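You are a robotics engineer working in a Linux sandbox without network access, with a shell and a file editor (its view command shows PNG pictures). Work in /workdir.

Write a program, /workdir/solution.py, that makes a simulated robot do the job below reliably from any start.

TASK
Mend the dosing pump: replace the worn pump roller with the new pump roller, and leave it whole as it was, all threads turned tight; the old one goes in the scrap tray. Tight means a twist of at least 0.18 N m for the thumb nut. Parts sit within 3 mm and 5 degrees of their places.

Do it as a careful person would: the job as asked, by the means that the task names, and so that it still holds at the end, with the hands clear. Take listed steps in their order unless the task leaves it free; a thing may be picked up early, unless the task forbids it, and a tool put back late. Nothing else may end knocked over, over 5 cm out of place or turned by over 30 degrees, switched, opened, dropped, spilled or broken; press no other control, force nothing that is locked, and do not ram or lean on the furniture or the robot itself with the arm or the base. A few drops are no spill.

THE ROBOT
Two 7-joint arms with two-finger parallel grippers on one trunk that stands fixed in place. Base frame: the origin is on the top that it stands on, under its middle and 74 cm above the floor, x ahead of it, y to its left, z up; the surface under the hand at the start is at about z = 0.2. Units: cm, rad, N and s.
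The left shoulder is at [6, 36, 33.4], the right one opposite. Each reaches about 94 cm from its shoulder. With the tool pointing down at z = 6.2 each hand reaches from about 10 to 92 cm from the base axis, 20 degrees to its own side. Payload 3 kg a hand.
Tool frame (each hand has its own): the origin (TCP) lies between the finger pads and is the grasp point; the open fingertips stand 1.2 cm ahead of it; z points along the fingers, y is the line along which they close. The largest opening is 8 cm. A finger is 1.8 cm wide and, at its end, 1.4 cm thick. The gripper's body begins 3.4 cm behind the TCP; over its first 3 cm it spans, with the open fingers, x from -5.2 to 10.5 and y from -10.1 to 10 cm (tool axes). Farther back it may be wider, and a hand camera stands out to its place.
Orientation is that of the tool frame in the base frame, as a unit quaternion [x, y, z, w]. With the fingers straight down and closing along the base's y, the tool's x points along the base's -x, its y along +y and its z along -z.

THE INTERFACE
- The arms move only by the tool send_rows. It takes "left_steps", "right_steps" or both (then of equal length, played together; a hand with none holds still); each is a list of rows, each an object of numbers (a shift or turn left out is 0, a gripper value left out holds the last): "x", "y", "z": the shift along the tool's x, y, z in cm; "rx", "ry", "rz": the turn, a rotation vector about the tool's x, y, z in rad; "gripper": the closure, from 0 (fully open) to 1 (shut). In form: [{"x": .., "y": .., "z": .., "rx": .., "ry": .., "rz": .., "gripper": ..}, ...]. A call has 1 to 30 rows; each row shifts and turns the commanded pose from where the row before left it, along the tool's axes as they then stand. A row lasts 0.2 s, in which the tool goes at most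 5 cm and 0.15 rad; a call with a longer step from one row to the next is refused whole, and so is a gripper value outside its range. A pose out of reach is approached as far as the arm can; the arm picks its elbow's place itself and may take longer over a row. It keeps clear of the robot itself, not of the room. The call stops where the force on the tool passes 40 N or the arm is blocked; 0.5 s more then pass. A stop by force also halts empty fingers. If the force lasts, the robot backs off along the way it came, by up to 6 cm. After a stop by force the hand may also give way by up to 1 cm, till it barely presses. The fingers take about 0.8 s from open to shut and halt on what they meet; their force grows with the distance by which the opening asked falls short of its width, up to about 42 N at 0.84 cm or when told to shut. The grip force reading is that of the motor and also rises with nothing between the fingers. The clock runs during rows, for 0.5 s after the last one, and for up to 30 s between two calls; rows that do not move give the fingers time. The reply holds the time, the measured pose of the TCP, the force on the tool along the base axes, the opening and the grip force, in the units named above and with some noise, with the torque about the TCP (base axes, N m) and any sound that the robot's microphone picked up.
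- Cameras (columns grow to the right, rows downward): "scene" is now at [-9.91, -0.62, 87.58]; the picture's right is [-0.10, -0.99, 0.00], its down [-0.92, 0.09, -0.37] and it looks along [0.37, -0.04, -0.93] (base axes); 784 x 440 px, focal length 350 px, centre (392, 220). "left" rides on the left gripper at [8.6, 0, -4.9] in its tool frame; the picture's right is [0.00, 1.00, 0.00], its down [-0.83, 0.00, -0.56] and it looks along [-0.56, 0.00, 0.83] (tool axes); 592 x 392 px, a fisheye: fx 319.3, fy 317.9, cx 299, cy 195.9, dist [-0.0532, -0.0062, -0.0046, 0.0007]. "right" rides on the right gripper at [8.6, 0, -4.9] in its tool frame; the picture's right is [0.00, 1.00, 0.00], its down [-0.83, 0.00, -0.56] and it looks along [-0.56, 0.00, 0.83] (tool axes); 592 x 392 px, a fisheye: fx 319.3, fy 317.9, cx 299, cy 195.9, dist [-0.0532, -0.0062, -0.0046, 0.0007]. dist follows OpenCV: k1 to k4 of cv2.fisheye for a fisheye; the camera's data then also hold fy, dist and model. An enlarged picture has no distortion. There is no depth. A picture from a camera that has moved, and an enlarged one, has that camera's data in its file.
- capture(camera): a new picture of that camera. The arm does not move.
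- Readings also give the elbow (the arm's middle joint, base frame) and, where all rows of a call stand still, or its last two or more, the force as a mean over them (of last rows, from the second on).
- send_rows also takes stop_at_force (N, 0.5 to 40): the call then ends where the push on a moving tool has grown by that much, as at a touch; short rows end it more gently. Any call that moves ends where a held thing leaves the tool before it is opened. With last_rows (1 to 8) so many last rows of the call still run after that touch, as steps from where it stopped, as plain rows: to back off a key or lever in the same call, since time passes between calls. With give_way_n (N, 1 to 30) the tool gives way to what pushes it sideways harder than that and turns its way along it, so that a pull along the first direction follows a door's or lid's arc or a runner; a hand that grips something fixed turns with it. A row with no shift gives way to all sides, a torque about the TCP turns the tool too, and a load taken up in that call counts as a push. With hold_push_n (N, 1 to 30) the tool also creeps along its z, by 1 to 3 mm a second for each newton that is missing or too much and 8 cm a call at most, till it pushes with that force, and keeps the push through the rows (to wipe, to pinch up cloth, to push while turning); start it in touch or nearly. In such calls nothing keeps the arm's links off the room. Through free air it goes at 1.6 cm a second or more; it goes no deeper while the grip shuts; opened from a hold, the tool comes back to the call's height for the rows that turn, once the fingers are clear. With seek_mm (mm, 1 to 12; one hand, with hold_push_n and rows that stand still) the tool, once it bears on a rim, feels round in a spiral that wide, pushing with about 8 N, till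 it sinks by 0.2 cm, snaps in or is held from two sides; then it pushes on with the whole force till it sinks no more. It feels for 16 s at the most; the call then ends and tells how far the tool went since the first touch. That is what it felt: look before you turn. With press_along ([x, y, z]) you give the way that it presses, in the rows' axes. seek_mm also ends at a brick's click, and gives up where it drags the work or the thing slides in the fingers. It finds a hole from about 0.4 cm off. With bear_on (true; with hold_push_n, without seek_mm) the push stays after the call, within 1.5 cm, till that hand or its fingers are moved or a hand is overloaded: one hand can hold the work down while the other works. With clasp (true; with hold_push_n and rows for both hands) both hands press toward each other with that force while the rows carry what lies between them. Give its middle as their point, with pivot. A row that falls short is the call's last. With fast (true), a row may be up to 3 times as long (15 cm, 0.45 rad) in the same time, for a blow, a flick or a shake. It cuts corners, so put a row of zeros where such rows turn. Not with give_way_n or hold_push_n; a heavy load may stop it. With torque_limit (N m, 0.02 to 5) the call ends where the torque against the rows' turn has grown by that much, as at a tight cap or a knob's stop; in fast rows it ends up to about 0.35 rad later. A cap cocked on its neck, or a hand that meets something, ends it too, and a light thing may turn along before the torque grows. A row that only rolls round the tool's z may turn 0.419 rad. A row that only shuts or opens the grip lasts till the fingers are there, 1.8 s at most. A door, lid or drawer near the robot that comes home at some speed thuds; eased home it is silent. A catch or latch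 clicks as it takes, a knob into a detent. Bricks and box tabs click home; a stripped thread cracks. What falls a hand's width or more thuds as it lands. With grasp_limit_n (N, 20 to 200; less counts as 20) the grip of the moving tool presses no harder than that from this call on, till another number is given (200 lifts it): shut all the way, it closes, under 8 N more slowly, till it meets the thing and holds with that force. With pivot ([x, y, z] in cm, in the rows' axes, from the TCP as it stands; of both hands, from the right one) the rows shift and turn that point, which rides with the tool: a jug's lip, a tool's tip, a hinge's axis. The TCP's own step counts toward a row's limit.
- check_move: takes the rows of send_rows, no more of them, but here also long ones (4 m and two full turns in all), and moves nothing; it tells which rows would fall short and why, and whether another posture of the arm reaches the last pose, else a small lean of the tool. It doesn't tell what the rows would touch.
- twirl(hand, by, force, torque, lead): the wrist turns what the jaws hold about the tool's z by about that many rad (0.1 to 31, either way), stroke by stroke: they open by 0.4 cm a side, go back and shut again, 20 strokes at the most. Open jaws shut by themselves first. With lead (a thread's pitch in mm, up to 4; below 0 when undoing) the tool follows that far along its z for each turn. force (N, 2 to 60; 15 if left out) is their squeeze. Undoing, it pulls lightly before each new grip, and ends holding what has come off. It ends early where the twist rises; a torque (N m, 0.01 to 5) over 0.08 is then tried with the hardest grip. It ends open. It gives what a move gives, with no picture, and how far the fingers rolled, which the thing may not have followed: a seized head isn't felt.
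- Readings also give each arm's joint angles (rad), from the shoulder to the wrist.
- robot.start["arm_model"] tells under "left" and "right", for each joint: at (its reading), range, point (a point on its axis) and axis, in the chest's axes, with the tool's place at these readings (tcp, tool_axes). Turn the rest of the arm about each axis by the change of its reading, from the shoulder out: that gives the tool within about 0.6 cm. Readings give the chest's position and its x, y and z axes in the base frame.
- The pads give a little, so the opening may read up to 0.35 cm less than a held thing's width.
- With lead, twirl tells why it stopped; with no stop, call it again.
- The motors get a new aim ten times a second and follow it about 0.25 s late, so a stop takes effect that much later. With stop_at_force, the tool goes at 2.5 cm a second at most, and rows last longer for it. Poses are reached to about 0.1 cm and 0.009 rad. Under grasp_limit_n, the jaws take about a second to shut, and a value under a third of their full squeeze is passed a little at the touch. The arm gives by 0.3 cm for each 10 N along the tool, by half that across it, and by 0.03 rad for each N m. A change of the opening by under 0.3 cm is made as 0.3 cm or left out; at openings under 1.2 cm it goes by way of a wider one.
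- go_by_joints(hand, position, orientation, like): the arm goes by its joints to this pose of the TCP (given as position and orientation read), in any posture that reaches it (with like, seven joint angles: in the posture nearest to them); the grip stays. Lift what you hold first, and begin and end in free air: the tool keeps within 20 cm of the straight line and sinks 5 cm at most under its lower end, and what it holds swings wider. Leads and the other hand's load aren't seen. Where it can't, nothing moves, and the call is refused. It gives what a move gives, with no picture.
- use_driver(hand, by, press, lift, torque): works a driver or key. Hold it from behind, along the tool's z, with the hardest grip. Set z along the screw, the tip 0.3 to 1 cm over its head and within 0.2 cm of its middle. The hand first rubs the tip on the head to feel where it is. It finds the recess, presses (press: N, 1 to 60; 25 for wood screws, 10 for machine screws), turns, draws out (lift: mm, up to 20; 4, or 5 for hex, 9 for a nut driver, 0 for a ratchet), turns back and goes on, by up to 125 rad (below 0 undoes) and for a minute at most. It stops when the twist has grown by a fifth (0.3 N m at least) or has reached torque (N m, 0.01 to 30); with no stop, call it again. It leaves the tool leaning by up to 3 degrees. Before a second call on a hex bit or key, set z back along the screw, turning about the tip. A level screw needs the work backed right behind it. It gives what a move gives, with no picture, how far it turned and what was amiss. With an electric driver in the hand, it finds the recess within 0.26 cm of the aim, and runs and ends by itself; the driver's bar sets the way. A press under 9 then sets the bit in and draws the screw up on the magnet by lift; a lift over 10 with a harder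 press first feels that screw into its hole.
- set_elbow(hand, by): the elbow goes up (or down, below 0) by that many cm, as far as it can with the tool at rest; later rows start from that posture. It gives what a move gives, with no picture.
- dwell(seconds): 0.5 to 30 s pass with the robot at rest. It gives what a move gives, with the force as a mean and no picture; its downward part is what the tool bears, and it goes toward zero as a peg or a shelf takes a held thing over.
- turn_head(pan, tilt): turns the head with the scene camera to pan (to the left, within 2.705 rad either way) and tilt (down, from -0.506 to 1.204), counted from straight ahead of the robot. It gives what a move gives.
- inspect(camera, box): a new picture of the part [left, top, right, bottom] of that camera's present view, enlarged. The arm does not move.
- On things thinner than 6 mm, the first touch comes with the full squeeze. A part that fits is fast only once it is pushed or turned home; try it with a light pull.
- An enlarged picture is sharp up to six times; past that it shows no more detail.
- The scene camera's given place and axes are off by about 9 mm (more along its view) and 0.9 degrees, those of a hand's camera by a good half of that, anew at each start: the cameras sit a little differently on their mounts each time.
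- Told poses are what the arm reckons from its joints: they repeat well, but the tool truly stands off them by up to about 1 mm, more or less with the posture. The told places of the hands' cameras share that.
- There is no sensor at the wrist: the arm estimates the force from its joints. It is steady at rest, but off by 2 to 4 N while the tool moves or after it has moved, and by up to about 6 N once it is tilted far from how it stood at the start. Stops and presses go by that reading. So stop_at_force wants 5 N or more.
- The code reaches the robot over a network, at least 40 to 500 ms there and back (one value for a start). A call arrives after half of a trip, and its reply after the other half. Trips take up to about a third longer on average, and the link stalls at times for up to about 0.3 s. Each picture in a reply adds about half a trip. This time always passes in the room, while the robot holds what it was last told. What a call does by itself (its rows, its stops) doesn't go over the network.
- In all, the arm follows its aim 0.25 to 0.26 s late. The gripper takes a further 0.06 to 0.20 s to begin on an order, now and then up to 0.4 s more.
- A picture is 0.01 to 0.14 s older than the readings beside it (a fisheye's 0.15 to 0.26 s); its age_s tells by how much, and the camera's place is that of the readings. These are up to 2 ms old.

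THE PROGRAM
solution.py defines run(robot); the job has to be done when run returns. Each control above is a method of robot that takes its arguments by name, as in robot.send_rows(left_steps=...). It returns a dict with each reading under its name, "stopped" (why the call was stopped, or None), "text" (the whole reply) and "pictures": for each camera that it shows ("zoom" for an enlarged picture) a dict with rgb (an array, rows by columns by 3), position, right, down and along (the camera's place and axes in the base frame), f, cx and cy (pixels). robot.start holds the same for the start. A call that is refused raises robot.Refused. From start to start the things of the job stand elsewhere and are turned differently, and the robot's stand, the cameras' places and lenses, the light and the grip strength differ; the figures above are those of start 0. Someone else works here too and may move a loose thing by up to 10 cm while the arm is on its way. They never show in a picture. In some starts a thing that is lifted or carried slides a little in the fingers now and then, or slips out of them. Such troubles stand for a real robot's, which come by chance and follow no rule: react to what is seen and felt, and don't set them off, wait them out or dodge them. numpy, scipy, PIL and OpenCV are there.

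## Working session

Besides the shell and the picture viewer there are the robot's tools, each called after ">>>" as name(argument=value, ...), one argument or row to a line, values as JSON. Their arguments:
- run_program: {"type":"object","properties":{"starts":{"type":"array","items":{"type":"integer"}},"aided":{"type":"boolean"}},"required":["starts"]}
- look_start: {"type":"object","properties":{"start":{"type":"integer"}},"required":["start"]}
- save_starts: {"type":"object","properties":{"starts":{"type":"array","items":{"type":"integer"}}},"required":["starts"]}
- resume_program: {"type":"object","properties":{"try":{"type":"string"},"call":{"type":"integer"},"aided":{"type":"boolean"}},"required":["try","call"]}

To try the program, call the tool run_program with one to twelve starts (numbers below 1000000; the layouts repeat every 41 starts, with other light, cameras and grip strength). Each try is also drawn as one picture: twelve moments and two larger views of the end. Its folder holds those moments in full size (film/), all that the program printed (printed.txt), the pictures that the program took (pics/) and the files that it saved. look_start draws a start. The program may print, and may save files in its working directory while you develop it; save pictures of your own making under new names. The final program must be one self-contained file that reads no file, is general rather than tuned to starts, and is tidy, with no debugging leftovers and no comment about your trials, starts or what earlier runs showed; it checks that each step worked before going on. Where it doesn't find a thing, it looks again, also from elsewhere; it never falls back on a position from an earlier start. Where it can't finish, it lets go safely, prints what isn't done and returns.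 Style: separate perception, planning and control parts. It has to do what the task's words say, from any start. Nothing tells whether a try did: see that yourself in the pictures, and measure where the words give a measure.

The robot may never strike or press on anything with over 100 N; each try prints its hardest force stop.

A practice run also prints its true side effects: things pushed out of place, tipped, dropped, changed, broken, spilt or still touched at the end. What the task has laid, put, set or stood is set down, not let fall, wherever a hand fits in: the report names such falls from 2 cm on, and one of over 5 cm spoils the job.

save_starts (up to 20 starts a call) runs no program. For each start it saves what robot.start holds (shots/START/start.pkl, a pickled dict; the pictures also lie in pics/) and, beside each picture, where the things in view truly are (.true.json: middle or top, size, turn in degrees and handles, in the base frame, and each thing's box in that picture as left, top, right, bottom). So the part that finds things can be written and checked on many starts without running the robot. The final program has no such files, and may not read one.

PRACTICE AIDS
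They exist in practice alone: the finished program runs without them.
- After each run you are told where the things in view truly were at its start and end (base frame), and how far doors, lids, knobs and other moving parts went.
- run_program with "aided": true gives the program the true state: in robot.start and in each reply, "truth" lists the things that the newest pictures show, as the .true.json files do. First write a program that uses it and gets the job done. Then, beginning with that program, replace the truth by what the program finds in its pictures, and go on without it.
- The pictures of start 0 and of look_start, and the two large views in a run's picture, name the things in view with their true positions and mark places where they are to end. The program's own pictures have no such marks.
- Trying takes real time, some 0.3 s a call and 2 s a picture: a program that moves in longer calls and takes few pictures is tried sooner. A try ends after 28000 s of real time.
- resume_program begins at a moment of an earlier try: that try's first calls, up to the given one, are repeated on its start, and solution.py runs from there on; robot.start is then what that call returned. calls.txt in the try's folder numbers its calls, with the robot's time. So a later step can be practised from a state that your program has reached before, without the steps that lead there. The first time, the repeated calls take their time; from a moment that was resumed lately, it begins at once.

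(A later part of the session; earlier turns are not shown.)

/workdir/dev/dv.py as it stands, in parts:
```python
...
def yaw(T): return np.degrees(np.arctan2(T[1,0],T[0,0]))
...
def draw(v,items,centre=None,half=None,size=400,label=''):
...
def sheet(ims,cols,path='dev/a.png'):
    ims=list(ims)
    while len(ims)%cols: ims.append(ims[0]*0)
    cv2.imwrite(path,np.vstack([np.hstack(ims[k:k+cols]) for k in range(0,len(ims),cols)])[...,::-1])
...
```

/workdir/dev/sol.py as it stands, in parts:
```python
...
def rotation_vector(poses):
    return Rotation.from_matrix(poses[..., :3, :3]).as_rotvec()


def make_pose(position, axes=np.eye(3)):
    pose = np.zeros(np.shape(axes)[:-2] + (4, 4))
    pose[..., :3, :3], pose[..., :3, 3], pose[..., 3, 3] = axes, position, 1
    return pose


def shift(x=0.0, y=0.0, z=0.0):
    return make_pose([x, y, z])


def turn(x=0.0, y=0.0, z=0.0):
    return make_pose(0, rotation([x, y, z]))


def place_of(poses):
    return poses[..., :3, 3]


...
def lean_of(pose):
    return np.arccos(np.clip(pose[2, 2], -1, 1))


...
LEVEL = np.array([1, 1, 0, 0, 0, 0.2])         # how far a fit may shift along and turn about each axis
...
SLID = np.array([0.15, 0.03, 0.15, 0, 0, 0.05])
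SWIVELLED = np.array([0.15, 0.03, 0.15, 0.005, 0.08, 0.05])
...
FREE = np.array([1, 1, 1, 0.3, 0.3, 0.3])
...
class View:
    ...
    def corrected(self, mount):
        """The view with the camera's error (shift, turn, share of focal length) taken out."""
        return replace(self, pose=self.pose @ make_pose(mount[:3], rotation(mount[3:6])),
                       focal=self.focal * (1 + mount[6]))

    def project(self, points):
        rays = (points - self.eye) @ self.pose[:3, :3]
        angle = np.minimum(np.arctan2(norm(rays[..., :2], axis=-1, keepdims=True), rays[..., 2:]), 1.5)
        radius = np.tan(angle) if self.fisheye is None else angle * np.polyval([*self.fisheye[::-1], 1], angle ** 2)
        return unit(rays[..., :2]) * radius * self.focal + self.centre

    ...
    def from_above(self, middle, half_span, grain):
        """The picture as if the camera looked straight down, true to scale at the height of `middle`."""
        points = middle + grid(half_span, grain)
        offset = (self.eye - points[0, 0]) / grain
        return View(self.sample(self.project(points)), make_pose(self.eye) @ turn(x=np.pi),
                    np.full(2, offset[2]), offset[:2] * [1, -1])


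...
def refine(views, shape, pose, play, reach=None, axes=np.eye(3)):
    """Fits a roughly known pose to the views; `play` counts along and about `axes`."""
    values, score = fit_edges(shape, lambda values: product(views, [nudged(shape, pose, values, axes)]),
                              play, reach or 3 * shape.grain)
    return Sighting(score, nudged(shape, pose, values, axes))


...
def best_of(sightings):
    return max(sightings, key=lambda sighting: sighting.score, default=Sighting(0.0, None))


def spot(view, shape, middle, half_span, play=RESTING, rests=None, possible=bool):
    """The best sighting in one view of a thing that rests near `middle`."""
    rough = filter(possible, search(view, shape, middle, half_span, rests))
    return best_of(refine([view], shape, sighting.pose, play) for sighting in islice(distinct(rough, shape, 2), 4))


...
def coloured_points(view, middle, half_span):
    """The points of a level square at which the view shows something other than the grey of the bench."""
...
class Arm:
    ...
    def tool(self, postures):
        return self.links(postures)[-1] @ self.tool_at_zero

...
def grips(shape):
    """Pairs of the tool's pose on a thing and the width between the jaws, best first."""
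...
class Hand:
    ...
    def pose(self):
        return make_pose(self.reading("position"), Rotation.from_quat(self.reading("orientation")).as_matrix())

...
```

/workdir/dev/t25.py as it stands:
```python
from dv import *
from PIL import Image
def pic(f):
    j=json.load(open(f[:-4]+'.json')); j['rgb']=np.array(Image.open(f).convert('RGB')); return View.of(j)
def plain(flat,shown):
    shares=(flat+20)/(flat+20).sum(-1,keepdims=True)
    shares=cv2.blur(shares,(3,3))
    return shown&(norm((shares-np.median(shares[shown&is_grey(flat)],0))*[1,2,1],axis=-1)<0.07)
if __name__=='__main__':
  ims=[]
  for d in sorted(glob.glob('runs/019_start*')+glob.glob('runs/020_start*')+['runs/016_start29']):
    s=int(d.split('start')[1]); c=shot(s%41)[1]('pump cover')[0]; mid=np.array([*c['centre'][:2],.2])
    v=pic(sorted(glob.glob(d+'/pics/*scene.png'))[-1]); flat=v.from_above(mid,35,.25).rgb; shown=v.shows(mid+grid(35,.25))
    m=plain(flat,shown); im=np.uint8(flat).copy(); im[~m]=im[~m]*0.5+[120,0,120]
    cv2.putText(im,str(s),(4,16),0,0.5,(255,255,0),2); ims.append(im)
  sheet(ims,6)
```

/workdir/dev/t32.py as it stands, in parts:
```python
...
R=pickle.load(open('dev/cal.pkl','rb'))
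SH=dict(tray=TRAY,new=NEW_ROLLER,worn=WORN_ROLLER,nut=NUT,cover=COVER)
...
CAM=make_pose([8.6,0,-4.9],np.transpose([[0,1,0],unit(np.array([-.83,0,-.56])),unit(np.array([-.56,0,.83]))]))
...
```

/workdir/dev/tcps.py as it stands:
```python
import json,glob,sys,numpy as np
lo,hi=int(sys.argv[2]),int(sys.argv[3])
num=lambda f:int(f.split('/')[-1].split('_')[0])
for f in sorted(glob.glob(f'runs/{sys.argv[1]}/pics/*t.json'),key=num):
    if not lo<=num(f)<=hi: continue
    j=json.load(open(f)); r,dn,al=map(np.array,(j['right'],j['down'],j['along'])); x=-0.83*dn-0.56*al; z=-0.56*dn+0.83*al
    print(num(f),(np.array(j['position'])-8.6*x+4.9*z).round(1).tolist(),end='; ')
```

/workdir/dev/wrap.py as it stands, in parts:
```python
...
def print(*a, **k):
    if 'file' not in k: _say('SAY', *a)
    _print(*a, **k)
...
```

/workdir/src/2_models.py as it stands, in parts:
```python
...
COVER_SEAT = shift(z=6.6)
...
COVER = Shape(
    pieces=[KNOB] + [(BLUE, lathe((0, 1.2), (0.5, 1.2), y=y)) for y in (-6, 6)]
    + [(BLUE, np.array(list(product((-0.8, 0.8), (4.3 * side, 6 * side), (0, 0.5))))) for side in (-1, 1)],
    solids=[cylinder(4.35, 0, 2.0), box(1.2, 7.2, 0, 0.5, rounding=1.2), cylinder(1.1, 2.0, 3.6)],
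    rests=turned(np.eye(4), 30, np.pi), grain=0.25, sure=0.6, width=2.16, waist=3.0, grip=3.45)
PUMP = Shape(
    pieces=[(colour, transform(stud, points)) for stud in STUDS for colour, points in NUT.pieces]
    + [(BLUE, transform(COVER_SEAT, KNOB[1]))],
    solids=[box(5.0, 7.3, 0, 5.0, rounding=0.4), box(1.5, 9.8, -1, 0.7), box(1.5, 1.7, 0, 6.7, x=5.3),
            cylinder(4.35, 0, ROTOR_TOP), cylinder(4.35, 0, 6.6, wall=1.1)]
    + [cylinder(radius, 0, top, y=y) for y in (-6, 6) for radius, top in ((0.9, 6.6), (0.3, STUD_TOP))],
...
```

```bash
cd /workdir && for r in 023_start67 023_start93 020_start58; do echo == $r; cat runs/$r/printed.txt; python3 dev/tcps.py $r 280 620; echo; done; sed -n 1,12p runs/023_start67/calls.txt
```

```text
== 023_start67
Done: look round.
Done: take off the nuts.
Done: take off the cover.
Done: scrap the worn roller.
Done: fit the new roller.
Trying again, as the cover does not go onto its seat.
Done: put the cover back.
Done: screw the nuts tight.
Done: check the scrap tray.
284 [27.2, 28.4, 6.8]; 295 [27.6, 28.6, 10.8]; 299 [27.6, 28.7, 10.8]; 303 [26.0, 10.6, 15.2]; 307 [23.8, 10.5, 15.0]; 311 [23.7, 10.5, 15.1]; 315 [23.7, 10.6, 15.0]; 319 [23.9, 10.6, 15.1]; 324 [23.7, 10.6, 11.4]; 332 [23.8, 10.6, 8.2]; 335 [23.8, 10.6, 11.5]; 342 [17.0, -7.4, 9.4]; 346 [16.7, -7.6, 9.6]; 350 [16.7, -7.7, 6.3]; 359 [16.7, -7.6, 9.8]; 363 [16.7, -7.5, 9.9]; 367 [16.7, -7.6, 9.5]; 371 [16.8, -7.6, 9.6]; 380 [15.4, 19.9, 9.3]; 384 [13.4, 19.3, 9.4]; 388 [13.8, 23.4, 5.6]; 394 [13.3, 23.4, 2.5]; 397 [13.8, 23.5, 5.6]; 401 [23.8, 10.5, 11.4]; 404 [23.8, 10.5, 10.9]; 414 [23.8, 10.8, 15.1]; 418 [23.8, 10.5, 15.2]; 423 [27.5, 28.6, 10.8]; 427 [27.5, 28.6, 10.8]; 432 [27.6, 28.7, 6.9]; 437 [27.6, 28.6, 3.6]; 440 [27.5, 28.6, 6.9]; 445 [26.0, 10.6, 13.5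]; 448 [26.0, 10.5, 12.4]; 458 [27.5, 28.6, 6.9]; 467 [27.6, 28.6, 11.3]; 471 [27.5, 28.5, 10.8]; 476 [27.5, 28.5, 6.9]; 483 [27.5, 28.3, 3.6]; 486 [27.5, 28.3, 6.9]; 490 [25.9, 10.5, 13.4]; 493 [26.0, 10.4, 12.4]; 501 [26.0, 10.6, 17.5]; 506 [26.0, 10.6, 17.4]; 510 [34.9, -2.9, 10.7]; 514 [35.0, -2.9, 10.8]; 519 [34.9, -3.0, 6.5]; 525 [34.9, -2.9, 3.3]; 528 [34.9, -2.9, 6.5]; 532 [26.0, 16.6, 13.6]; 535 [26.0, 16.5, 12.1]; 585 [26.0, 16.6, 18.6]; 590 [25.9, 16.6, 17.8]; 594 [38.1, -10.4, 10.7]; 598 [38.0, -10.5, 10.9]; 603 [38.0, -10.5, 6.5]; 609 [38.1, -10.4, 3.3]; 612 [38.0, -10.5, 6.4]; 616 [26.0, 4.6, 13.7]; 619 [26.0, 4.7, 12.1]; 
== 023_start93
Done: look round.
Done: take off the nuts.
Done: take off the cover.
Done: scrap the worn roller.
Trying again, as something is in the way of the new roller as it is lowered.
Done: fit the new roller.
Done: put the cover back.
Done: screw the nuts tight.
Done: check the scrap tray.
284 [21.1, 10.5, 13.5]; 292 [21.0, 10.6, 10.3]; 295 [21.1, 10.6, 13.4]; 308 [4.7, -12.0, 7.0]; 316 [4.4, -11.9, 8.1]; 327 [6.7, -12.0, 10.3]; 336 [21.1, 10.6, 15.2]; 340 [18.8, 10.6, 15.0]; 344 [18.8, 10.5, 15.2]; 348 [18.9, 10.5, 15.1]; 352 [18.8, 10.6, 15.0]; 357 [18.9, 10.6, 11.5]; 363 [18.8, 10.6, 8.3]; 366 [18.8, 10.6, 11.4]; 374 [20.8, -6.7, 9.4]; 378 [20.8, -6.7, 9.4]; 382 [20.8, -6.7, 6.2]; 391 [20.7, -6.6, 9.9]; 395 [20.8, -6.7, 10.0]; 399 [20.7, -6.7, 9.4]; 403 [20.8, -6.6, 9.7]; 410 [18.7, 22.6, 9.6]; 414 [17.0, 21.7, 9.5]; 420 [16.5, 25.8, 5.7]; 427 [16.2, 25.3, 2.5]; 430 [16.4, 25.8, 5.6]; 441 [39.4, -16.8, 5.6]; 451 [31.6, -12.4, 5.6]; 462 [31.7, -12.0, 9.4]; 468 [31.6, -12.2, 9.6]; 476 [31.7, -12.1, 5.8]; 481 [31.6, -12.2, 2.7]; 484 [31.6, -12.2, 5.8]; 493 [18.9, 10.6, 11.5]; 497 [18.9, 10.6, 11.0]; 506 [18.8, 10.6, 15.1]; 510 [18.8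, 10.7, 15.1]; 519 [4.5, -12.0, 8.2]; 529 [6.6, -12.0, 10.3]; 540 [4.5, -12.0, 6.7]; 545 [4.6, -11.9, 3.5]; 548 [4.6, -11.9, 6.7]; 556 [21.0, 10.5, 13.5]; 559 [21.0, 10.5, 12.5]; 568 [21.1, 10.5, 17.4]; 572 [21.1, 10.7, 17.4]; 577 [7.1, 13.8, 10.3]; 584 [9.9, 12.1, 10.6]; 588 [6.0, 12.0, 6.3]; 593 [6.0, 12.0, 3.1]; 596 [6.0, 12.0, 6.3]; 602 [21.0, 16.5, 13.5]; 606 [21.0, 16.5, 12.0]; 
== 020_start58
Done: look round.
Done: take off the nuts.
Done: take off the cover.
Done: scrap the worn roller.
Done: fit the new roller.
Trying again, as the cover does not go onto its seat.
Done: put the cover back.
Done: screw the nuts tight.
Done: check the scrap tray.
285 [26.2, 10.6, 10.4]; 288 [26.2, 10.6, 13.5]; 295 [29.0, 33.2, 7.1]; 305 [29.1, 33.2, 11.1]; 310 [29.0, 33.1, 11.0]; 314 [26.0, 10.6, 15.1]; 319 [23.9, 10.7, 15.1]; 323 [23.8, 10.6, 15.1]; 327 [23.8, 10.6, 15.1]; 331 [23.9, 10.6, 15.2]; 336 [23.8, 10.6, 11.5]; 342 [23.7, 10.6, 8.3]; 345 [23.7, 10.6, 11.5]; 350 [30.8, -8.7, 9.3]; 354 [30.8, -8.3, 9.7]; 358 [30.6, -8.6, 6.2]; 366 [30.6, -8.5, 9.9]; 370 [30.7, -8.5, 9.9]; 374 [30.7, -8.5, 9.3]; 379 [30.9, -8.9, 9.7]; 384 [15.3, 21.0, 9.2]; 388 [16.8, 22.6, 9.3]; 394 [13.4, 24.3, 5.0]; 401 [13.5, 24.1, 1.7]; 404 [13.5, 24.1, 5.0]; 415 [9.5, 9.6, 5.1]; 425 [9.5, 9.0, 9.3]; 429 [9.5, 9.2, 9.3]; 435 [9.5, 9.0, 5.7]; 440 [9.5, 9.1, 2.5]; 443 [9.5, 9.1, 5.7]; 447 [23.9, 10.7, 11.4]; 450 [23.8, 10.6, 10.9]; 458 [23.8, 10.7, 15.1]; 463 [23.9, 10.7, 15.2]; 468 [29.1, 33.1, 10.9]; 473 [29.0, 33.2, 10.7]; 478 [29.0, 33.1, 7.0]; 483 [29.0, 33.1, 3.7]; 486 [29.1, 33.0, 7.0]; 490 [25.9, 10.6, 13.4]; 493 [26.0, 10.6, 12.6]; 503 [29.1, 33.1, 6.9]; 511 [29.0, 33.2, 11.0]; 515 [29.0, 33.1, 10.8]; 520 [29.0, 33.1, 6.9]; 526 [29.0, 33.2, 3.7]; 529 [29.0, 33.2, 6.8]; 534 [26.0, 10.6, 13.6]; 537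 [26.0, 10.6, 12.5]; 545 [26.1, 10.6, 17.4]; 549 [26.0, 10.6, 17.6]; 553 [33.4, 25.7, 10.9]; 557 [33.5, 25.7, 10.8]; 562 [33.5, 25.6, 6.5]; 568 [33.5, 25.6, 3.4]; 572 [33.5, 25.6, 6.5]; 576 [26.0, 16.6, 13.7]; 581 [26.0, 16.6, 12.2]; 
1 1.5 s inspect
2 3.7 s go_by_joints
3 6.1 s go_by_joints
4 7.9 s go_by_joints
5 10.6 s go_by_joints
6 11.8 s turn_head
7 12.8 s dwell
8 12.9 s capture
9 20.3 s inspect
10 20.4 s inspect
11 20.6 s inspect
12 20.7 s inspect
```

```bash
cd /workdir && sed -n 432,458p runs/023_start67/calls.txt | tr '\n' ';'; echo; sed -n 486,500p runs/023_start67/calls.txt | tr '\n' ';'; echo; sed -n 488,503p runs/020_start58/calls.txt | tr '\n' ';'; echo; sed -n 533,545p runs/020_start58/calls.txt | tr '\n' ';'; echo; cat > dev/t37.py <<'EOF'
from t25 import *
from t32 import R,CAM
np.set_printoptions(precision=3)
ims=[]
for d,ns in(('runs/023_start67',(423,427,432,437,440,445,448,458,467,471,476,483,486,490,493,501,506)),('runs/020_start58',(468,473,478,483,486,490,493,503,511,515,520,526,529,534,537,545,549))):
    fs,m,sg=R[d]; print(d,place_of(sg.pose),yaw(sg.pose))
    for n in ns:
        raw=pic(glob.glob(d+'/pics/%03d_*.png'%n)[0]); v=raw.corrected(m); T=raw.pose@inv(CAM); p=place_of(T)
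        lv=.2 if n in(423,427,432,467,471,476,468,473,478,511,515,520) else 6.8 if p[2]>16 else p[2]-3.45
        s=spot(v,COVER,np.array([*p[:2],lv]),2,LEVEL); s=refine([v],COVER,s.pose,FREE)
        if s.pose[0,0]<0: s=s._replace(pose=s.pose@turn(z=np.pi))
        h=inv(T)@s.pose
        print(n,'%.2f'%s.score,place_of(s.pose),np.degrees(rotation_vector(s.pose)),'in hand',place_of(h),'tilt',np.degrees(h[:2,2]),'yaw %.1f'%yaw(h))
        if 12<p[2]<13: ims.append(draw(v,[(COVER,sg.pose@COVER_SEAT)],size=600,label=f'{d[5:]} {n}'))
sheet(ims,2)
EOF
python3 dev/t37.py
```

```text
432 852.3 s send_rows;433 853.1 s send_rows;434 854.5 s send_rows;435 855.5 s dwell;436 855.6 s capture;437 857.7 s send_rows;438 858.8 s dwell;439 858.9 s capture;440 859.2 s check_move;441 862.4 s send_rows;442 863.4 s dwell;443 863.5 s capture;444 864.7 s send_rows;445 865.7 s dwell;446 865.8 s capture;447 866.9 s send_rows;448 871.9 s send_rows;449 873.3 s send_rows;450 875.3 s send_rows;451 875.9 s check_move;452 877.5 s send_rows;453 878.6 s dwell;454 878.7 s capture;455 879.8 s check_move;456 882.6 s send_rows;457 883.7 s dwell;458 883.8 s capture;
486 915.5 s dwell;487 915.6 s capture;488 916.5 s send_rows;489 919.0 s send_rows;490 925.9 s twirl;491 928.9 s send_rows;492 929.9 s send_rows;493 938.9 s twirl;494 941.9 s send_rows;495 942.7 s send_rows;496 943.5 s send_rows;497 952.5 s twirl;498 955.5 s send_rows;499 956.4 s send_rows;500 965.4 s twirl;
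488 1049.2 s send_rows;489 1051.5 s send_rows;490 1052.4 s check_move;491 1053.8 s send_rows;492 1055.2 s dwell;493 1055.5 s capture;494 1057.1 s check_move;495 1060.1 s send_rows;496 1061.5 s dwell;497 1061.9 s capture;498 1063.1 s check_move;499 1066.4 s send_rows;500 1067.8 s dwell;501 1068.1 s capture;502 1069.3 s check_move;503 1072.5 s send_rows;
533 1122.2 s send_rows;534 1131.5 s twirl;535 1134.8 s send_rows;536 1135.9 s send_rows;537 1145.2 s twirl;538 1148.5 s send_rows;539 1149.5 s send_rows;540 1158.8 s twirl;541 1162.1 s send_rows;542 1163.2 s send_rows;543 1172.2 s twirl;544 1175.5 s send_rows;545 1176.5 s send_rows;
runs/023_start67 [25.973 10.545  0.2  ] 0.009706958977032585
423 0.89 [27.564 28.631  0.09 ] [-0.027  0.62  30.096] in hand [-0.108 -0.014 10.735] tilt [-0.504 -0.07 ] yaw 180.0
427 0.87 [27.484 28.702  0.061] [ 0.169 -0.364 30.38 ] in hand [-0.065  0.085 10.737] tilt [0.049 0.126] yaw -105.6
432 0.87 [27.533 28.639  0.159] [-0.079  0.612 30.224] in hand [ 0.109 -0.025  6.719] tilt [-0.864  0.115] yaw 179.9
437 0.65 [27.54  28.57   0.175] [-0.516  2.243 30.168] in hand [ 0.065 -0.01   3.397] tilt [-2.561  0.135] yaw 179.9
440 0.68 [27.452 28.582  2.972] [-0.619  1.727 29.896] in hand [0.087 0.004 3.89 ] tilt [-2.081  0.36 ] yaw -179.8
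445 0.72 [25.881 10.579  9.571] [-0.374 -2.276 -0.591] in hand [0.096 0.022 3.913] tilt [1.973 0.411] yaw -179.5
448 0.65 [25.902 10.502  8.565] [-0.206  2.159 -0.03 ] in hand [0.084 0.002 3.881] tilt [-2.465  0.262] yaw 180.0
458 0.68 [26.979 28.49   3.145] [-0.068  2.322 28.517] in hand [0.508 0.134 3.76 ] tilt [-2.685 -0.207] yaw -178.5
467 0.90 [27.556 28.486  0.124] [-0.239  0.675 28.515] in hand [ 0.081 -0.042 11.176] tilt [-0.833 -0.005] yaw -178.9
471 0.85 [27.506 28.54   0.081] [ 0.065 -0.627 28.873] in hand [-0.032  0.052 10.685] tilt [0.02  0.176] yaw -104.0
476 0.87 [27.522 28.461  0.152] [-0.066  0.709 28.784] in hand [ 0.021 -0.096  6.737] tilt [-0.759  0.051] yaw 179.9
483 0.62 [27.57  28.387  0.167] [-0.645  2.232 28.605] in hand [-0.055  0.038  3.437] tilt [-2.527 -0.205] yaw 179.8
486 0.70 [27.553 28.388  3.515] [-0.819  2.366 28.345] in hand [-0.035  0.044  3.429] tilt [-2.701 -0.108] yaw -179.9
490 0.65 [25.973 10.552  9.972] [-0.119  1.618 -0.005] in hand [-0.048  0.061  3.434] tilt [-1.786 -0.151] yaw -179.9
493 0.59 [26.009 10.464  9.023] [-0.146  2.077  0.138] in hand [-0.046  0.046  3.43 ] tilt [-2.236 -0.15 ] yaw 179.9
501 0.83 [25.998 10.501  6.724] [-0.009  0.388  0.429] in hand [ 0.046 -0.032 10.758] tilt [-0.526 -0.215] yaw -165.7
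506 0.87 [25.964 10.565  6.729] [-0.424 -0.348  0.41 ] in hand [ 0.1    0.081 10.657] tilt [-0.66  -0.087] yaw -90.7
runs/020_start58 [26.025 10.569  0.2  ] -0.07729187371921172
468 0.84 [28.969 33.186  0.023] [ 0.175 -0.786 55.525] in hand [-0.109  0.042 10.92 ] tilt [-0.198  0.781] yaw -115.6
473 0.88 [29.016 33.119  0.114] [-0.294  1.021 55.082] in hand [ 0.026 -0.081 10.64 ] tilt [-1.047  0.012] yaw 169.8
478 0.85 [29.041 33.108  0.126] [-0.407  0.791 54.987] in hand [-0.013  0.01   6.84 ] tilt [-1.157 -0.127] yaw 179.9
483 0.65 [29.05  33.122  0.158] [-1.007  2.116 55.008] in hand [-0.065  0.017  3.589] tilt [-2.164  0.074] yaw 179.9
486 0.65 [29.101 33.092  3.375] [-1.211  2.515 54.959] in hand [-0.062  0.014  3.586] tilt [-2.561  0.055] yaw 179.9
490 0.72 [25.934 10.623  9.655] [ 0.297  1.823 -5.241] in hand [-0.041  0.026  3.749] tilt [-1.698 -0.077] yaw -175.4
493 0.72 [26.009 10.662  8.836] [ 0.253  1.748 -5.289] in hand [-0.045  0.035  3.748] tilt [-1.632 -0.034] yaw -175.3
503 0.71 [29.072 33.127  3.23 ] [-2.003  2.144 54.135] in hand [-0.029 -0.018  3.687] tilt [-2.619  0.653] yaw -174.7
511 0.89 [29.034 33.152  0.093] [-0.365  1.101 55.204] in hand [ 0.03   0.04  10.911] tilt [-1.206 -0.24 ] yaw 169.7
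515 0.85 [28.972 33.257  0.055] [ 0.118 -0.929 55.687] in hand [-0.068  0.031 10.75 ] tilt [-0.286  0.668] yaw -115.9
520 0.88 [29.047 33.148  0.128] [-0.453  0.723 55.134] in hand [-0.071 -0.034  6.758] tilt [-0.997  0.098] yaw -179.9
526 0.67 [29.029 33.186  0.154] [-0.929  2.08  55.282] in hand [-0.019  0.021  3.563] tilt [-2.362 -0.105] yaw 179.9
529 0.66 [29.029 33.227  3.284] [-1.139  2.473 55.134] in hand [-0.011  0.014  3.553] tilt [-2.797 -0.091] yaw -179.9
534 0.71 [26.038 10.602 10.02 ] [-0.274  2.249 -0.605] in hand [0.009 0.042 3.537] tilt [-2.43   0.038] yaw -179.8
537 0.72 [25.986 10.59   9.014] [ 0.282  2.208 -0.007] in hand [0.016 0.025 3.539] tilt [-2.222 -0.083] yaw -179.8
545 0.76 [26.068 10.608  6.71 ] [0.097 0.728 0.181] in hand [ 0.058  0.047 10.731] tilt [-1.003 -0.039] yaw 179.6
549 0.81 [26.043 10.674  6.686] [-0.353 -0.112  0.13 ] in hand [-0.053 -0.074 10.959] tilt [-0.622  0.337] yaw -105.3
```

View /workdir/dev/a.png

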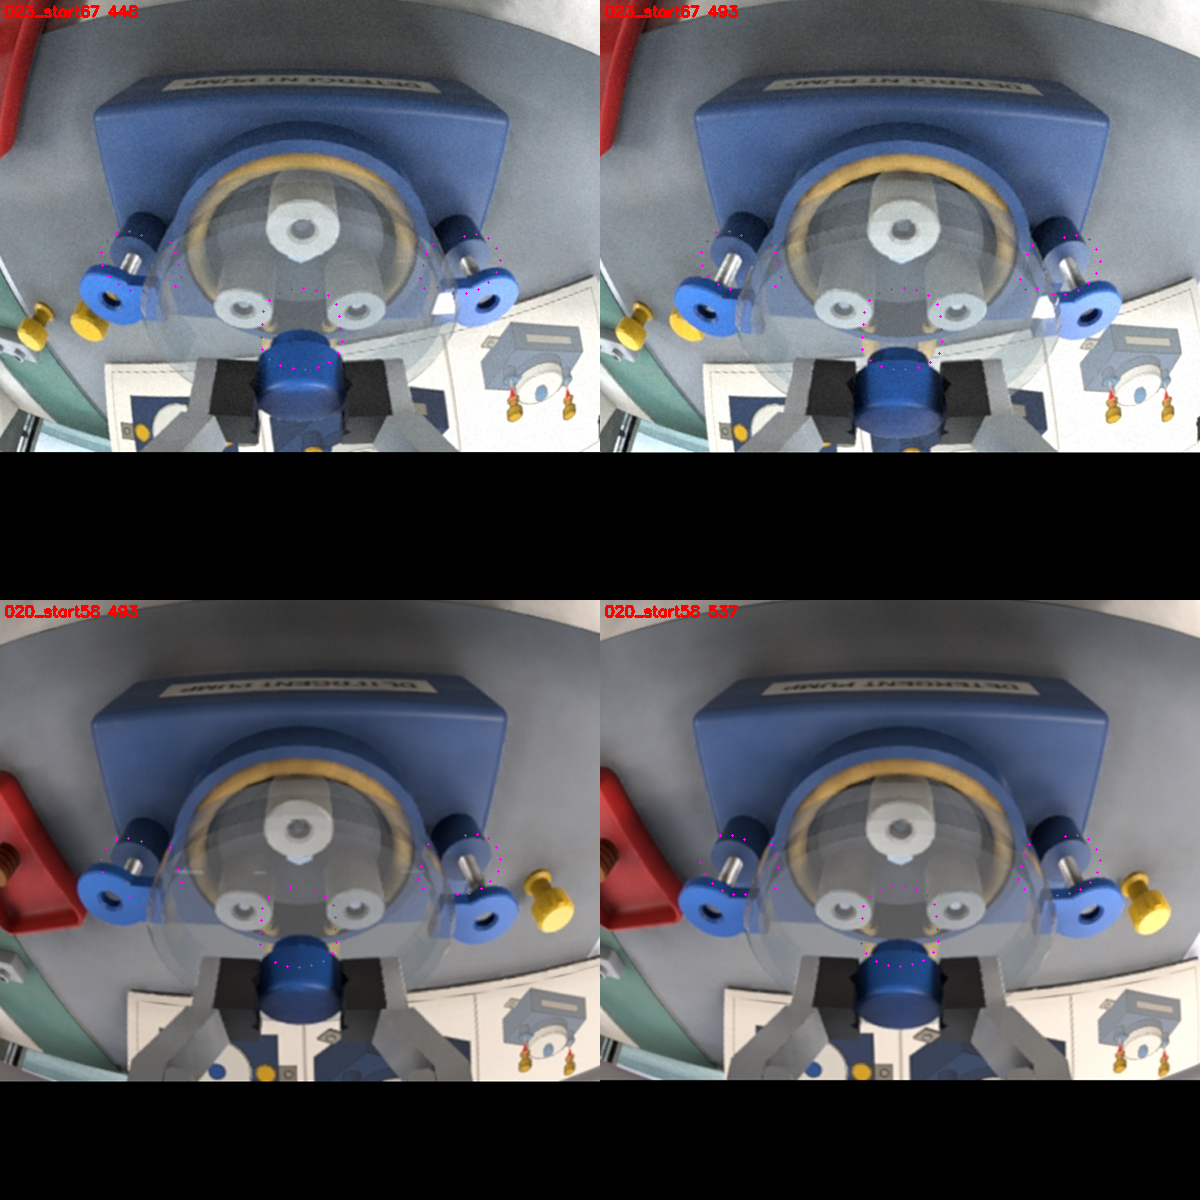

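```bash
cd /workdir && cat > dev/t38.py <<'EOF'
from t25 import *
from t32 import R,CAM,SH
from multiprocessing import Pool
np.set_printoptions(precision=2)
def old(view,shape,tool,held):
    slid, swivelled = (best_of(refine([view], shape, tool @ held, play, reach, tool[:3, :3])
                               for reach in (0.3, 0.8)) for play in (SLID, SWIVELLED))
    return swivelled if swivelled.score > slid.score + 0.12 else slid
def new(view,shape,tool,held,margin=0.04):
    pose=tool@held
    first=old(view,shape,tool,held)
    starts=[shift(z=-d)@pose@turn(z=a) for d in(0,.3,.6) for a in((0,-.08,.08) if shape is COVER else (0,))][1:]
    other=best_of(refine([view],shape,p,SLID,.3,tool[:3,:3]) for p in starts)
    return other if other.score>first.score+margin else first
METH=dict(old=old,new=new,new0=partial(new,margin=0))
SL=[(0,0),(.2,0),(.35,0),(.5,0),(.7,0),(.15,.08),(.3,-.05),(.2,-.14)]
def one(d):
    fs,m,sg=R[d]; res={}
    for name,k in(('cover',62),('new',53),('nut',71),('worn',43)):
        sh=SH[name]; raw=pic(fs[k]); v=raw.corrected(m); T=raw.pose@inv(CAM)
        cands=[inv(g) for g,w in grips(sh)[:24 if sh is COVER else 3]]
        true=best_of(refine([v],sh,T@h,SLID,.3,T[:3,:3]) for h in cands if lean_of(T@h)<.1).pose
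        if true is None: continue
        for key,f in METH.items():
            r=[]
            for dz,a in SL[:8 if sh is COVER else 5]:
                s=f(v,sh,T,inv(T)@shift(z=dz)@true@turn(z=a)); e=inv(true)@s.pose
                r.append([norm(e[:2,3]),abs(e[2,3]),6*abs(e[0,1])*(sh is COVER),lean_of(e)])
            res[name,key]=r
    return res
if __name__=='__main__':
    with Pool(2) as p: A=p.map(one,[d for d in R if len(R[d][0])==88])
    for key in A[0]:
        x=np.array([a[key] for a in A if key in a]); print(key,len(x))
        for j,w in enumerate(('xy','z','ear','lean')): print('   ',w.ljust(5),'mean',x[...,j].mean(0),'max',x[...,j].max(0))
EOF
time OMP_NUM_THREADS=1 python3 dev/t38.py
```

```text
('cover', 'old') 23
    xy    mean [0.01 0.04 0.06 0.02 0.02 0.02 0.04 0.02] max [0.04 0.07 0.1  0.08 0.04 0.04 0.09 0.06]
    z     mean [0.02 0.07 0.23 0.48 0.68 0.1  0.2  0.16] max [0.15 0.16 0.36 0.49 0.71 0.16 0.29 0.2 ]
    ear   mean [0.03 0.01 0.03 0.03 0.03 0.24 0.18 0.81] max [0.29 0.06 0.11 0.12 0.07 0.45 0.35 0.85]
    lean  mean [0. 0. 0. 0. 0. 0. 0. 0.] max [0.   0.   0.   0.01 0.   0.   0.02 0.  ]
('cover', 'new') 23
    xy    mean [0.01 0.04 0.05 0.03 0.02 0.03 0.05 0.03] max [0.02 0.07 0.1  0.05 0.08 0.05 0.09 0.07]
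    z     mean [0.03 0.08 0.14 0.07 0.03 0.08 0.1  0.07] max [0.23 0.2  0.25 0.2  0.06 0.21 0.22 0.31]
    ear   mean [0.04 0.05 0.07 0.07 0.07 0.11 0.09 0.09] max [0.33 0.31 0.33 0.31 0.38 0.31 0.44 0.34]
    lean  mean [0. 0. 0. 0. 0. 0. 0. 0.] max [0. 0. 0. 0. 0. 0. 0. 0.]
('cover', 'new0') 23
    xy    mean [0.03 0.03 0.04 0.03 0.02 0.03 0.04 0.03] max [0.07 0.06 0.1  0.05 0.08 0.05 0.08 0.07]
    z     mean [0.09 0.07 0.09 0.07 0.03 0.07 0.1  0.07] max [0.24 0.2  0.25 0.2  0.06 0.21 0.22 0.31]
    ear   mean [0.06 0.07 0.06 0.07 0.07 0.07 0.09 0.09] max [0.35 0.31 0.33 0.31 0.38 0.31 0.44 0.34]
    lean  mean [0. 0. 0. 0. 0. 0. 0. 0.] max [0. 0. 0. 0. 0. 0. 0. 0.]
('new', 'old') 23
    xy    mean [0.01 0.06 0.09 0.03 0.03] max [0.02 0.09 0.14 0.18 0.07]
    z     mean [0.01 0.05 0.09 0.45 0.71] max [0.02 0.08 0.32 0.53 0.76]
    ear   mean [0. 0. 0. 0. 0.] max [0. 0. 0. 0. 0.]
    lean  mean [0. 0. 0. 0. 0.] max [0. 0. 0. 0. 0.]
('new', 'new') 23
    xy    mean [0.01 0.06 0.08 0.03 0.03] max [0.02 0.09 0.14 0.09 0.06]
    z     mean [0.01 0.05 0.07 0.02 0.02] max [0.02 0.08 0.14 0.07 0.04]
    ear   mean [0. 0. 0. 0. 0.] max [0. 0. 0. 0. 0.]
    lean  mean [0. 0. 0. 0. 0.] max [0. 0. 0. 0. 0.]
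('new', 'new0') 23
    xy    mean [0.03 0.04 0.05 0.03 0.03] max [0.08 0.12 0.13 0.09 0.06]
    z     mean [0.02 0.03 0.04 0.02 0.02] max [0.07 0.09 0.1  0.07 0.04]
    ear   mean [0. 0. 0. 0. 0.] max [0. 0. 0. 0. 0.]
    lean  mean [0. 0. 0. 0. 0.] max [0. 0. 0. 0. 0.]
('nut', 'old') 23
    xy    mean [0.01 0.04 0.06 0.03 0.02] max [0.03 0.11 0.16 0.15 0.07]
    z     mean [0.01 0.03 0.06 0.47 0.72] max [0.03 0.1  0.17 0.5  0.78]
    ear   mean [0. 0. 0. 0. 0.] max [0. 0. 0. 0. 0.]
    lean  mean [0. 0. 0. 0. 0.] max [0. 0. 0. 0. 0.]
('nut', 'new') 23
    xy    mean [0.01 0.04 0.05 0.02 0.04] max [0.03 0.11 0.14 0.15 0.09]
    z     mean [0.01 0.03 0.05 0.02 0.03] max [0.03 0.1  0.14 0.18 0.08]
    ear   mean [0. 0. 0. 0. 0.] max [0. 0. 0. 0. 0.]
    lean  mean [0. 0. 0. 0. 0.] max [0. 0. 0. 0. 0.]
('nut', 'new0') 23
    xy    mean [0.02 0.03 0.04 0.02 0.04] max [0.07 0.13 0.13 0.07 0.09]
    z     mean [0.02 0.03 0.03 0.01 0.03] max [0.08 0.17 0.14 0.07 0.08]
    ear   mean [0. 0. 0. 0. 0.] max [0. 0. 0. 0. 0.]
    lean  mean [0. 0. 0. 0. 0.] max [0. 0. 0. 0. 0.]
('worn', 'old') 23
    xy    mean [0.01 0.04 0.08 0.03 0.03] max [0.06 0.06 0.12 0.1  0.08]
    z     mean [0.01 0.04 0.12 0.47 0.68] max [0.09 0.17 0.45 0.53 0.75]
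    ear   mean [0. 0. 0. 0. 0.] max [0. 0. 0. 0. 0.]
    lean  mean [0. 0. 0. 0. 0.] max [0.   0.   0.   0.01 0.  ]
('worn', 'new') 23
    xy    mean [0.01 0.04 0.08 0.04 0.02] max [0.07 0.12 0.11 0.12 0.03]
    z     mean [0.02 0.05 0.08 0.04 0.02] max [0.36 0.3  0.35 0.3  0.13]
    ear   mean [0. 0. 0. 0. 0.] max [0. 0. 0. 0. 0.]
    lean  mean [0. 0. 0. 0. 0.] max [0.   0.   0.   0.01 0.  ]
('worn', 'new0') 23
    xy    mean [0.04 0.04 0.04 0.04 0.02] max [0.09 0.12 0.1  0.12 0.03]
    z     mean [0.04 0.04 0.05 0.04 0.02] max [0.36 0.3  0.35 0.3  0.13]
    ear   mean [0. 0. 0. 0. 0.] max [0. 0. 0. 0. 0.]
    lean  mean [0. 0. 0. 0. 0.] max [0. 0. 0. 0. 0.]
real	1m34.747s
user	3m0.876s
sys	0m0.184s
```

```bash
cd /workdir && cat > dev/t39.py <<'EOF'
from t25 import *
from t32 import R,CAM
d='runs/023_start93'; fs,m,sg=R[d]; ims=[]
for n in(430,441,451):
    raw=pic(glob.glob(d+'/pics/%03d_*.png'%n)[0]); T=raw.pose@inv(CAM); print(n,T[:3]); ims.append(np.uint8(raw.rgb))
sheet(ims,3)
EOF
python3 dev/t39.py; ls runs/023_start93/pics | grep -E "^4[345]" | tr '\n' ' '; grep -nE "capture" runs/023_start93/calls.txt | sed -n 53,58p; sed -n 425,460p runs/023_start93/calls.txt | tr '\n' ';'
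```

```text
430 [[ 0.83 -0.42 -0.37 16.41]
 [-0.44 -0.9   0.03 25.79]
 [-0.35  0.14 -0.93  5.59]]
441 [[  0.68  -0.69  -0.24  39.42]
 [ -0.65  -0.72   0.24 -16.81]
 [ -0.34  -0.01  -0.94   5.56]]
451 [[  0.04  -1.     0.    31.63]
 [ -0.94  -0.03   0.35 -12.43]
 [ -0.35  -0.01  -0.94   5.61]]
430_right.json 430_right.png 431_zoom.json 431_zoom.png 432_zoom.json 432_zoom.png 433_zoom.json 433_zoom.png 441_right.json 441_right.png 444_zoom.json 444_zoom.png 445_zoom.json 445_zoom.png 446_zoom.json 446_zoom.png 447_zoom.json 447_zoom.png 451_right.json 451_right.png 380:380 778.5 s capture
383:383 781.9 s capture
394:394 795.7 s capture
404:404 804.0 s capture
414:414 820.9 s capture
420:420 830.6 s capture
425 840.7 s go_by_joints;426 842.0 s go_by_joints;427 843.2 s dwell;428 843.3 s capture;429 844.9 s send_rows;430 846.3 s send_rows;431 847.8 s send_rows;432 848.9 s dwell;433 849.0 s capture;434 851.1 s send_rows;435 852.2 s dwell;436 852.4 s capture;437 852.8 s check_move;438 856.9 s send_rows;439 858.6 s go_by_joints;440 860.6 s go_by_joints;441 862.7 s go_by_joints;442 864.1 s go_by_joints;443 865.2 s dwell;444 865.4 s capture;445 866.3 s send_rows;446 867.1 s send_rows;447 868.3 s dwell;448 868.4 s capture;449 869.3 s send_rows;450 870.1 s send_rows;451 876.2 s send_rows;452 877.5 s send_rows;453 879.5 s send_rows;454 880.0 s check_move;455 881.1 s send_rows;456 882.2 s dwell;457 882.4 s capture;458 883.5 s check_move;459 886.3 s send_rows;460 887.5 s dwell;
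```

View /workdir/dev/a.png

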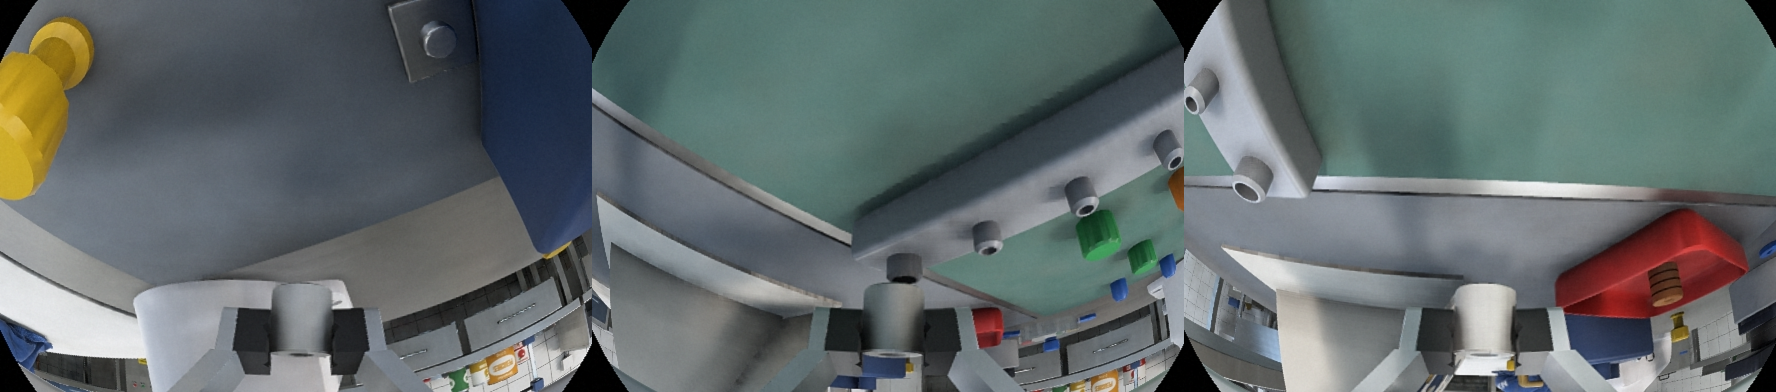

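```bash
cd /workdir && cat > dev/t40.py <<'EOF'
from t25 import *
from t32 import R,CAM
d='runs/023_start93'; fs,m,sg=R[d]; mid=place_of(sg.pose)
v=pic(sorted(glob.glob(d+'/pics/*scene.png'))[-1]); h=spot(v,PUMP,mid,5,LEVEL); v=replace(v,pose=make_pose(mid-place_of(h.pose))@v.pose)
flat=v.from_above(mid,40,.1); im=np.uint8(flat.rgb).copy(); im2=im.copy()
dot=lambda im,p,c,r=1: cv2.circle(im,tuple(np.rint(flat.project(np.array(p,float))).astype(int).tolist()),r,c,-1 if r<4 else 2)
for p in coloured_points(v,mid,35): dot(im2,p,(255,0,255))
for p in((39.4,-16.8,.2),(31.6,-12.4,.2),(4.5,-12,.2),(6,12,.2),(16.3,25.3,.2)): dot(im,p,(255,255,0),12)
sheet([im,im2],2)
EOF
python3 dev/t40.py; python3 dev/tcps.py 023_start93 150 280; sed -n 1,200p dev/mock.py
```

```text
159 [21.1, 16.6, 11.6]; 162 [21.1, 16.6, 13.6]; 168 [6.1, 12.1, 6.5]; 178 [6.1, 12.1, 10.7]; 182 [6.1, 12.0, 10.6]; 187 [21.0, 4.5, 17.9]; 191 [21.2, 4.6, 18.0]; 196 [21.0, 4.5, 13.7]; 244 [21.0, 4.5, 11.6]; 247 [21.0, 4.4, 13.6]; 257 [25.7, 27.1, 6.5]; 266 [25.6, 27.2, 10.9]; 270 [25.5, 27.2, 10.9]; 274 [21.0, 10.7, 17.4]; 279 [21.1, 10.6, 17.4]; """Kinematic dry run of the planning on saved layouts: python dev/mock.py [-v] starts..."""
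from dv import *
import sol, types
class Mock:
    class Refused(Exception): pass
    def __init__(s,d):
        s.start=d; s.arm={h:Arm(d,h) for h in('left','right')}; s.q={h:np.array(d[h+'_joint angles']) for h in s.arm}; s.w={h:8 for h in s.arm}; s.nj=0; s.want=2
    def reply(s,stopped=None):
        r={'stopped':stopped,'text':''}
        for h in s.arm:
            T=s.arm[h].tool(s.q[h][None])[0]; r.update({h+'_position':T[:3,3],h+'_orientation':Rotation.from_matrix(T[:3,:3]).as_quat(),h+'_joint angles':s.q[h],h+'_width':s.w[h]})
        return r
    def run(s,h,rows):
        q=s.q[h]; T=s.arm[h].tool(q[None])[0]
        for r in rows:
            v=np.array([r.get(k,0) for k in('x','y','z','rx','ry','rz')]); T=T@make_pose(v[:3],rotation(v[3:]))
            q=s.arm[h].track(q[None]+0.003,T[None])
            if q is None: return None
            q=q[0]
        c=s.arm[h].postures(T)
        if len(c) and norm(c-q,axis=1).min()<0.3: q=c[norm(c-q,axis=1).argmin()]
        return q
    def send_rows(s,left_steps=None,right_steps=None,**k):
        h='left' if left_steps else 'right'; rows=left_steps or right_steps
        if 'gripper' in rows[0]: g=rows[0]['gripper']; s.w[h]=s.want if g==1 else 8*(1-g); return s.reply()
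        q=s.run(h,rows)
        if q is not None: s.q[h]=q
        return s.reply()
    def check_move(s,left_steps=None,right_steps=None): return {'text':'fall short' if s.run('left' if left_steps else 'right',left_steps or right_steps) is None else ''}
    def go_by_joints(s,hand,like,**k): s.q[hand]=np.array(like); s.nj+=1; return s.reply()
    def twirl(s,hand,**k):
        if '-v' in sys.argv: print('   twirl',s.q[hand],round(k['by'],1))
        return s.reply('come off torque asked')
    def dwell(s,**k): return s.reply()
def dry(start,verbose=False,override=None,slip=None):
    d,T=shot(start); R=Mock(d); job=Repair(R); sc=job.scene; log=[]
    say=lambda *a:log.append(' '.join(map(str,a)))
    sol.print=lambda t:None if t.startswith('Done') else say('!!',t)
    c=T('pump cover')[0]; P=make_pose([*c['centre'][:2],.2])@turn(z=np.radians(c['yaw']+90))
    lf=T('dosing pump leaflet') or [{'centre':np.add(c['centre'],[23,3,0]),'yaw':-90}]
    new=min(T('pump roller'),key=lambda x:x['centre'][2]); tr_=T('doser scrap')[0]
    truth={sc.new_roller:make_pose(np.add(new['centre'],[0,0,-1.1])),sc.tray:make_pose([*tr_['top'][:2],.2])@turn(z=np.radians(tr_['yaw']+90)),sc.worn_roller:P@shift(-2.2,0,ROTOR_TOP)}
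    if override: override(sc,truth,P)
    sol.Hand.picture=lambda h:types.SimpleNamespace(eye=transform(h.pose,CAMERA_IN_HAND)[0])
    S=job.scout
    def find_pump():
        S.note_pump(P); job.mover.choose_hand()
        for h in job.mover.hands[::-1]: job.mover.clear_the_way(h,sc.middle)
        sc.leaflet.pose=make_pose([*lf[0]['centre'][:2],.2])@turn(z=np.radians(lf[0]['yaw']+90))@shift(-9.4)
    def survey():
        vs=[]; knob,*nuts=(t.shape.top_at(t.pose) for t in[sc.cover,*sc.nuts])
        for p,hh in [(knob,CLOSE_LOOK)]*2+[(p,CLOSE_LOOK[-1:]) for p in(*nuts,knob)]: vs.append(S.look(job.mover.hands[0],p,hh,unlike=vs))
        sc.spots=(sc.middle+grid(27,1.5)).reshape(-1,3); r=transform(inv(P),sc.spots)
        g=grid(35,1).reshape(-1,3); sc.clutter=transform(P,g[(g[:,0]>-8.6)&(g[:,1]<-24.9)])
        sc.bare=np.min([abs(r[:,0]+8.5),abs(r[:,1]+23),abs(r[:,1]-25)],0)*job.mover.obstacles().in_sight(sc.spots,S.head_view.eye)
    def examine(h,t,g,*a):
        t.pose=g; a=S.look(h,t.shape.top_at(g),CLOSE_LOOK,t); b=S.look(h,t.shape.top_at(g),CLOSE_LOOK,t,unlike=[a]); t.last=g
        base=norm(unit(a.eye-place_of(g))-unit(b.eye-place_of(g)))
        if base<0.35: say('small baseline',t.name,round(base,2))
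        return True
    def worn():
        w=truth[sc.worn_roller]; sc.rotor=[WORN_ROLLER.solids[0].moved(P@sp@inv(P)@w) for sp in SPINS[8::8]]+[PIN.moved(w)]; sc.worn_roller.pose=w; return make_pose(place_of(w))
    S.find_pump,S.survey_pump,S.examine,S.find_worn_roller=find_pump,survey,examine,worn
    S.guesses=lambda t:[t.pose if t.pose is not None else truth.get(t,t.last)]
    S.glance_round=lambda:None; S.confirm=lambda h,t:np.zeros(3); S.check_load=lambda h:None; S.keep_track=lambda:None
    def put(g,h,pose):
        t=h.load; h.move(pose@inv(h.held)); h.release(); g.tight=True
        if lean_of(t.pose)<0.5: t.pose=t.last=make_pose(place_of(pose)*[1,1,0]+[0,0,pose[2,3] if lean_of(pose)<.01 else .2])@turn(z=np.arctan2(pose[1,0],pose[0,0]))
        truth.pop(t,None); say(f'  {t.name[:8]}>{type(g).__name__[:6]}{place_of(pose)[:2].round().astype(int)}'+(f' lean{np.degrees(lean_of(pose)):.0f}' if lean_of(pose)>.01 else ''))
        if slip: slip(sc,t,P)
    sol.Aside.put=sol.OntoSeat.put=sol.OntoStud.put=put
    take=job.fitter.take
    def take2(h,t,st,grip,width):
        R.want=width; sl=np.degrees(np.arctan2(-grip[0,2],-grip[2,2]))
        if abs(sl)>1 or h is not job.mover.hands[0]: say(f'  [{h.side} slant {sl:.0f} cost {st.cost:.1f}]')
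        take(h,t,st,grip,width)
    job.fitter.take=take2
    t0=time.process_time(); job.carry_out()
    print(start,job.mover.hands[0].side,f'cpu {time.process_time()-t0:.0f} swings {R.nj}',''.join(l for l in log if verbose or '>' not in l or ('Aside' in l and 'new' in l))[:600 if not verbose else None],flush=True)
    return job
if __name__=='__main__':
    for a in sys.argv[1:]:
        if a!='-v': dry(int(a),'-v' in sys.argv)
```

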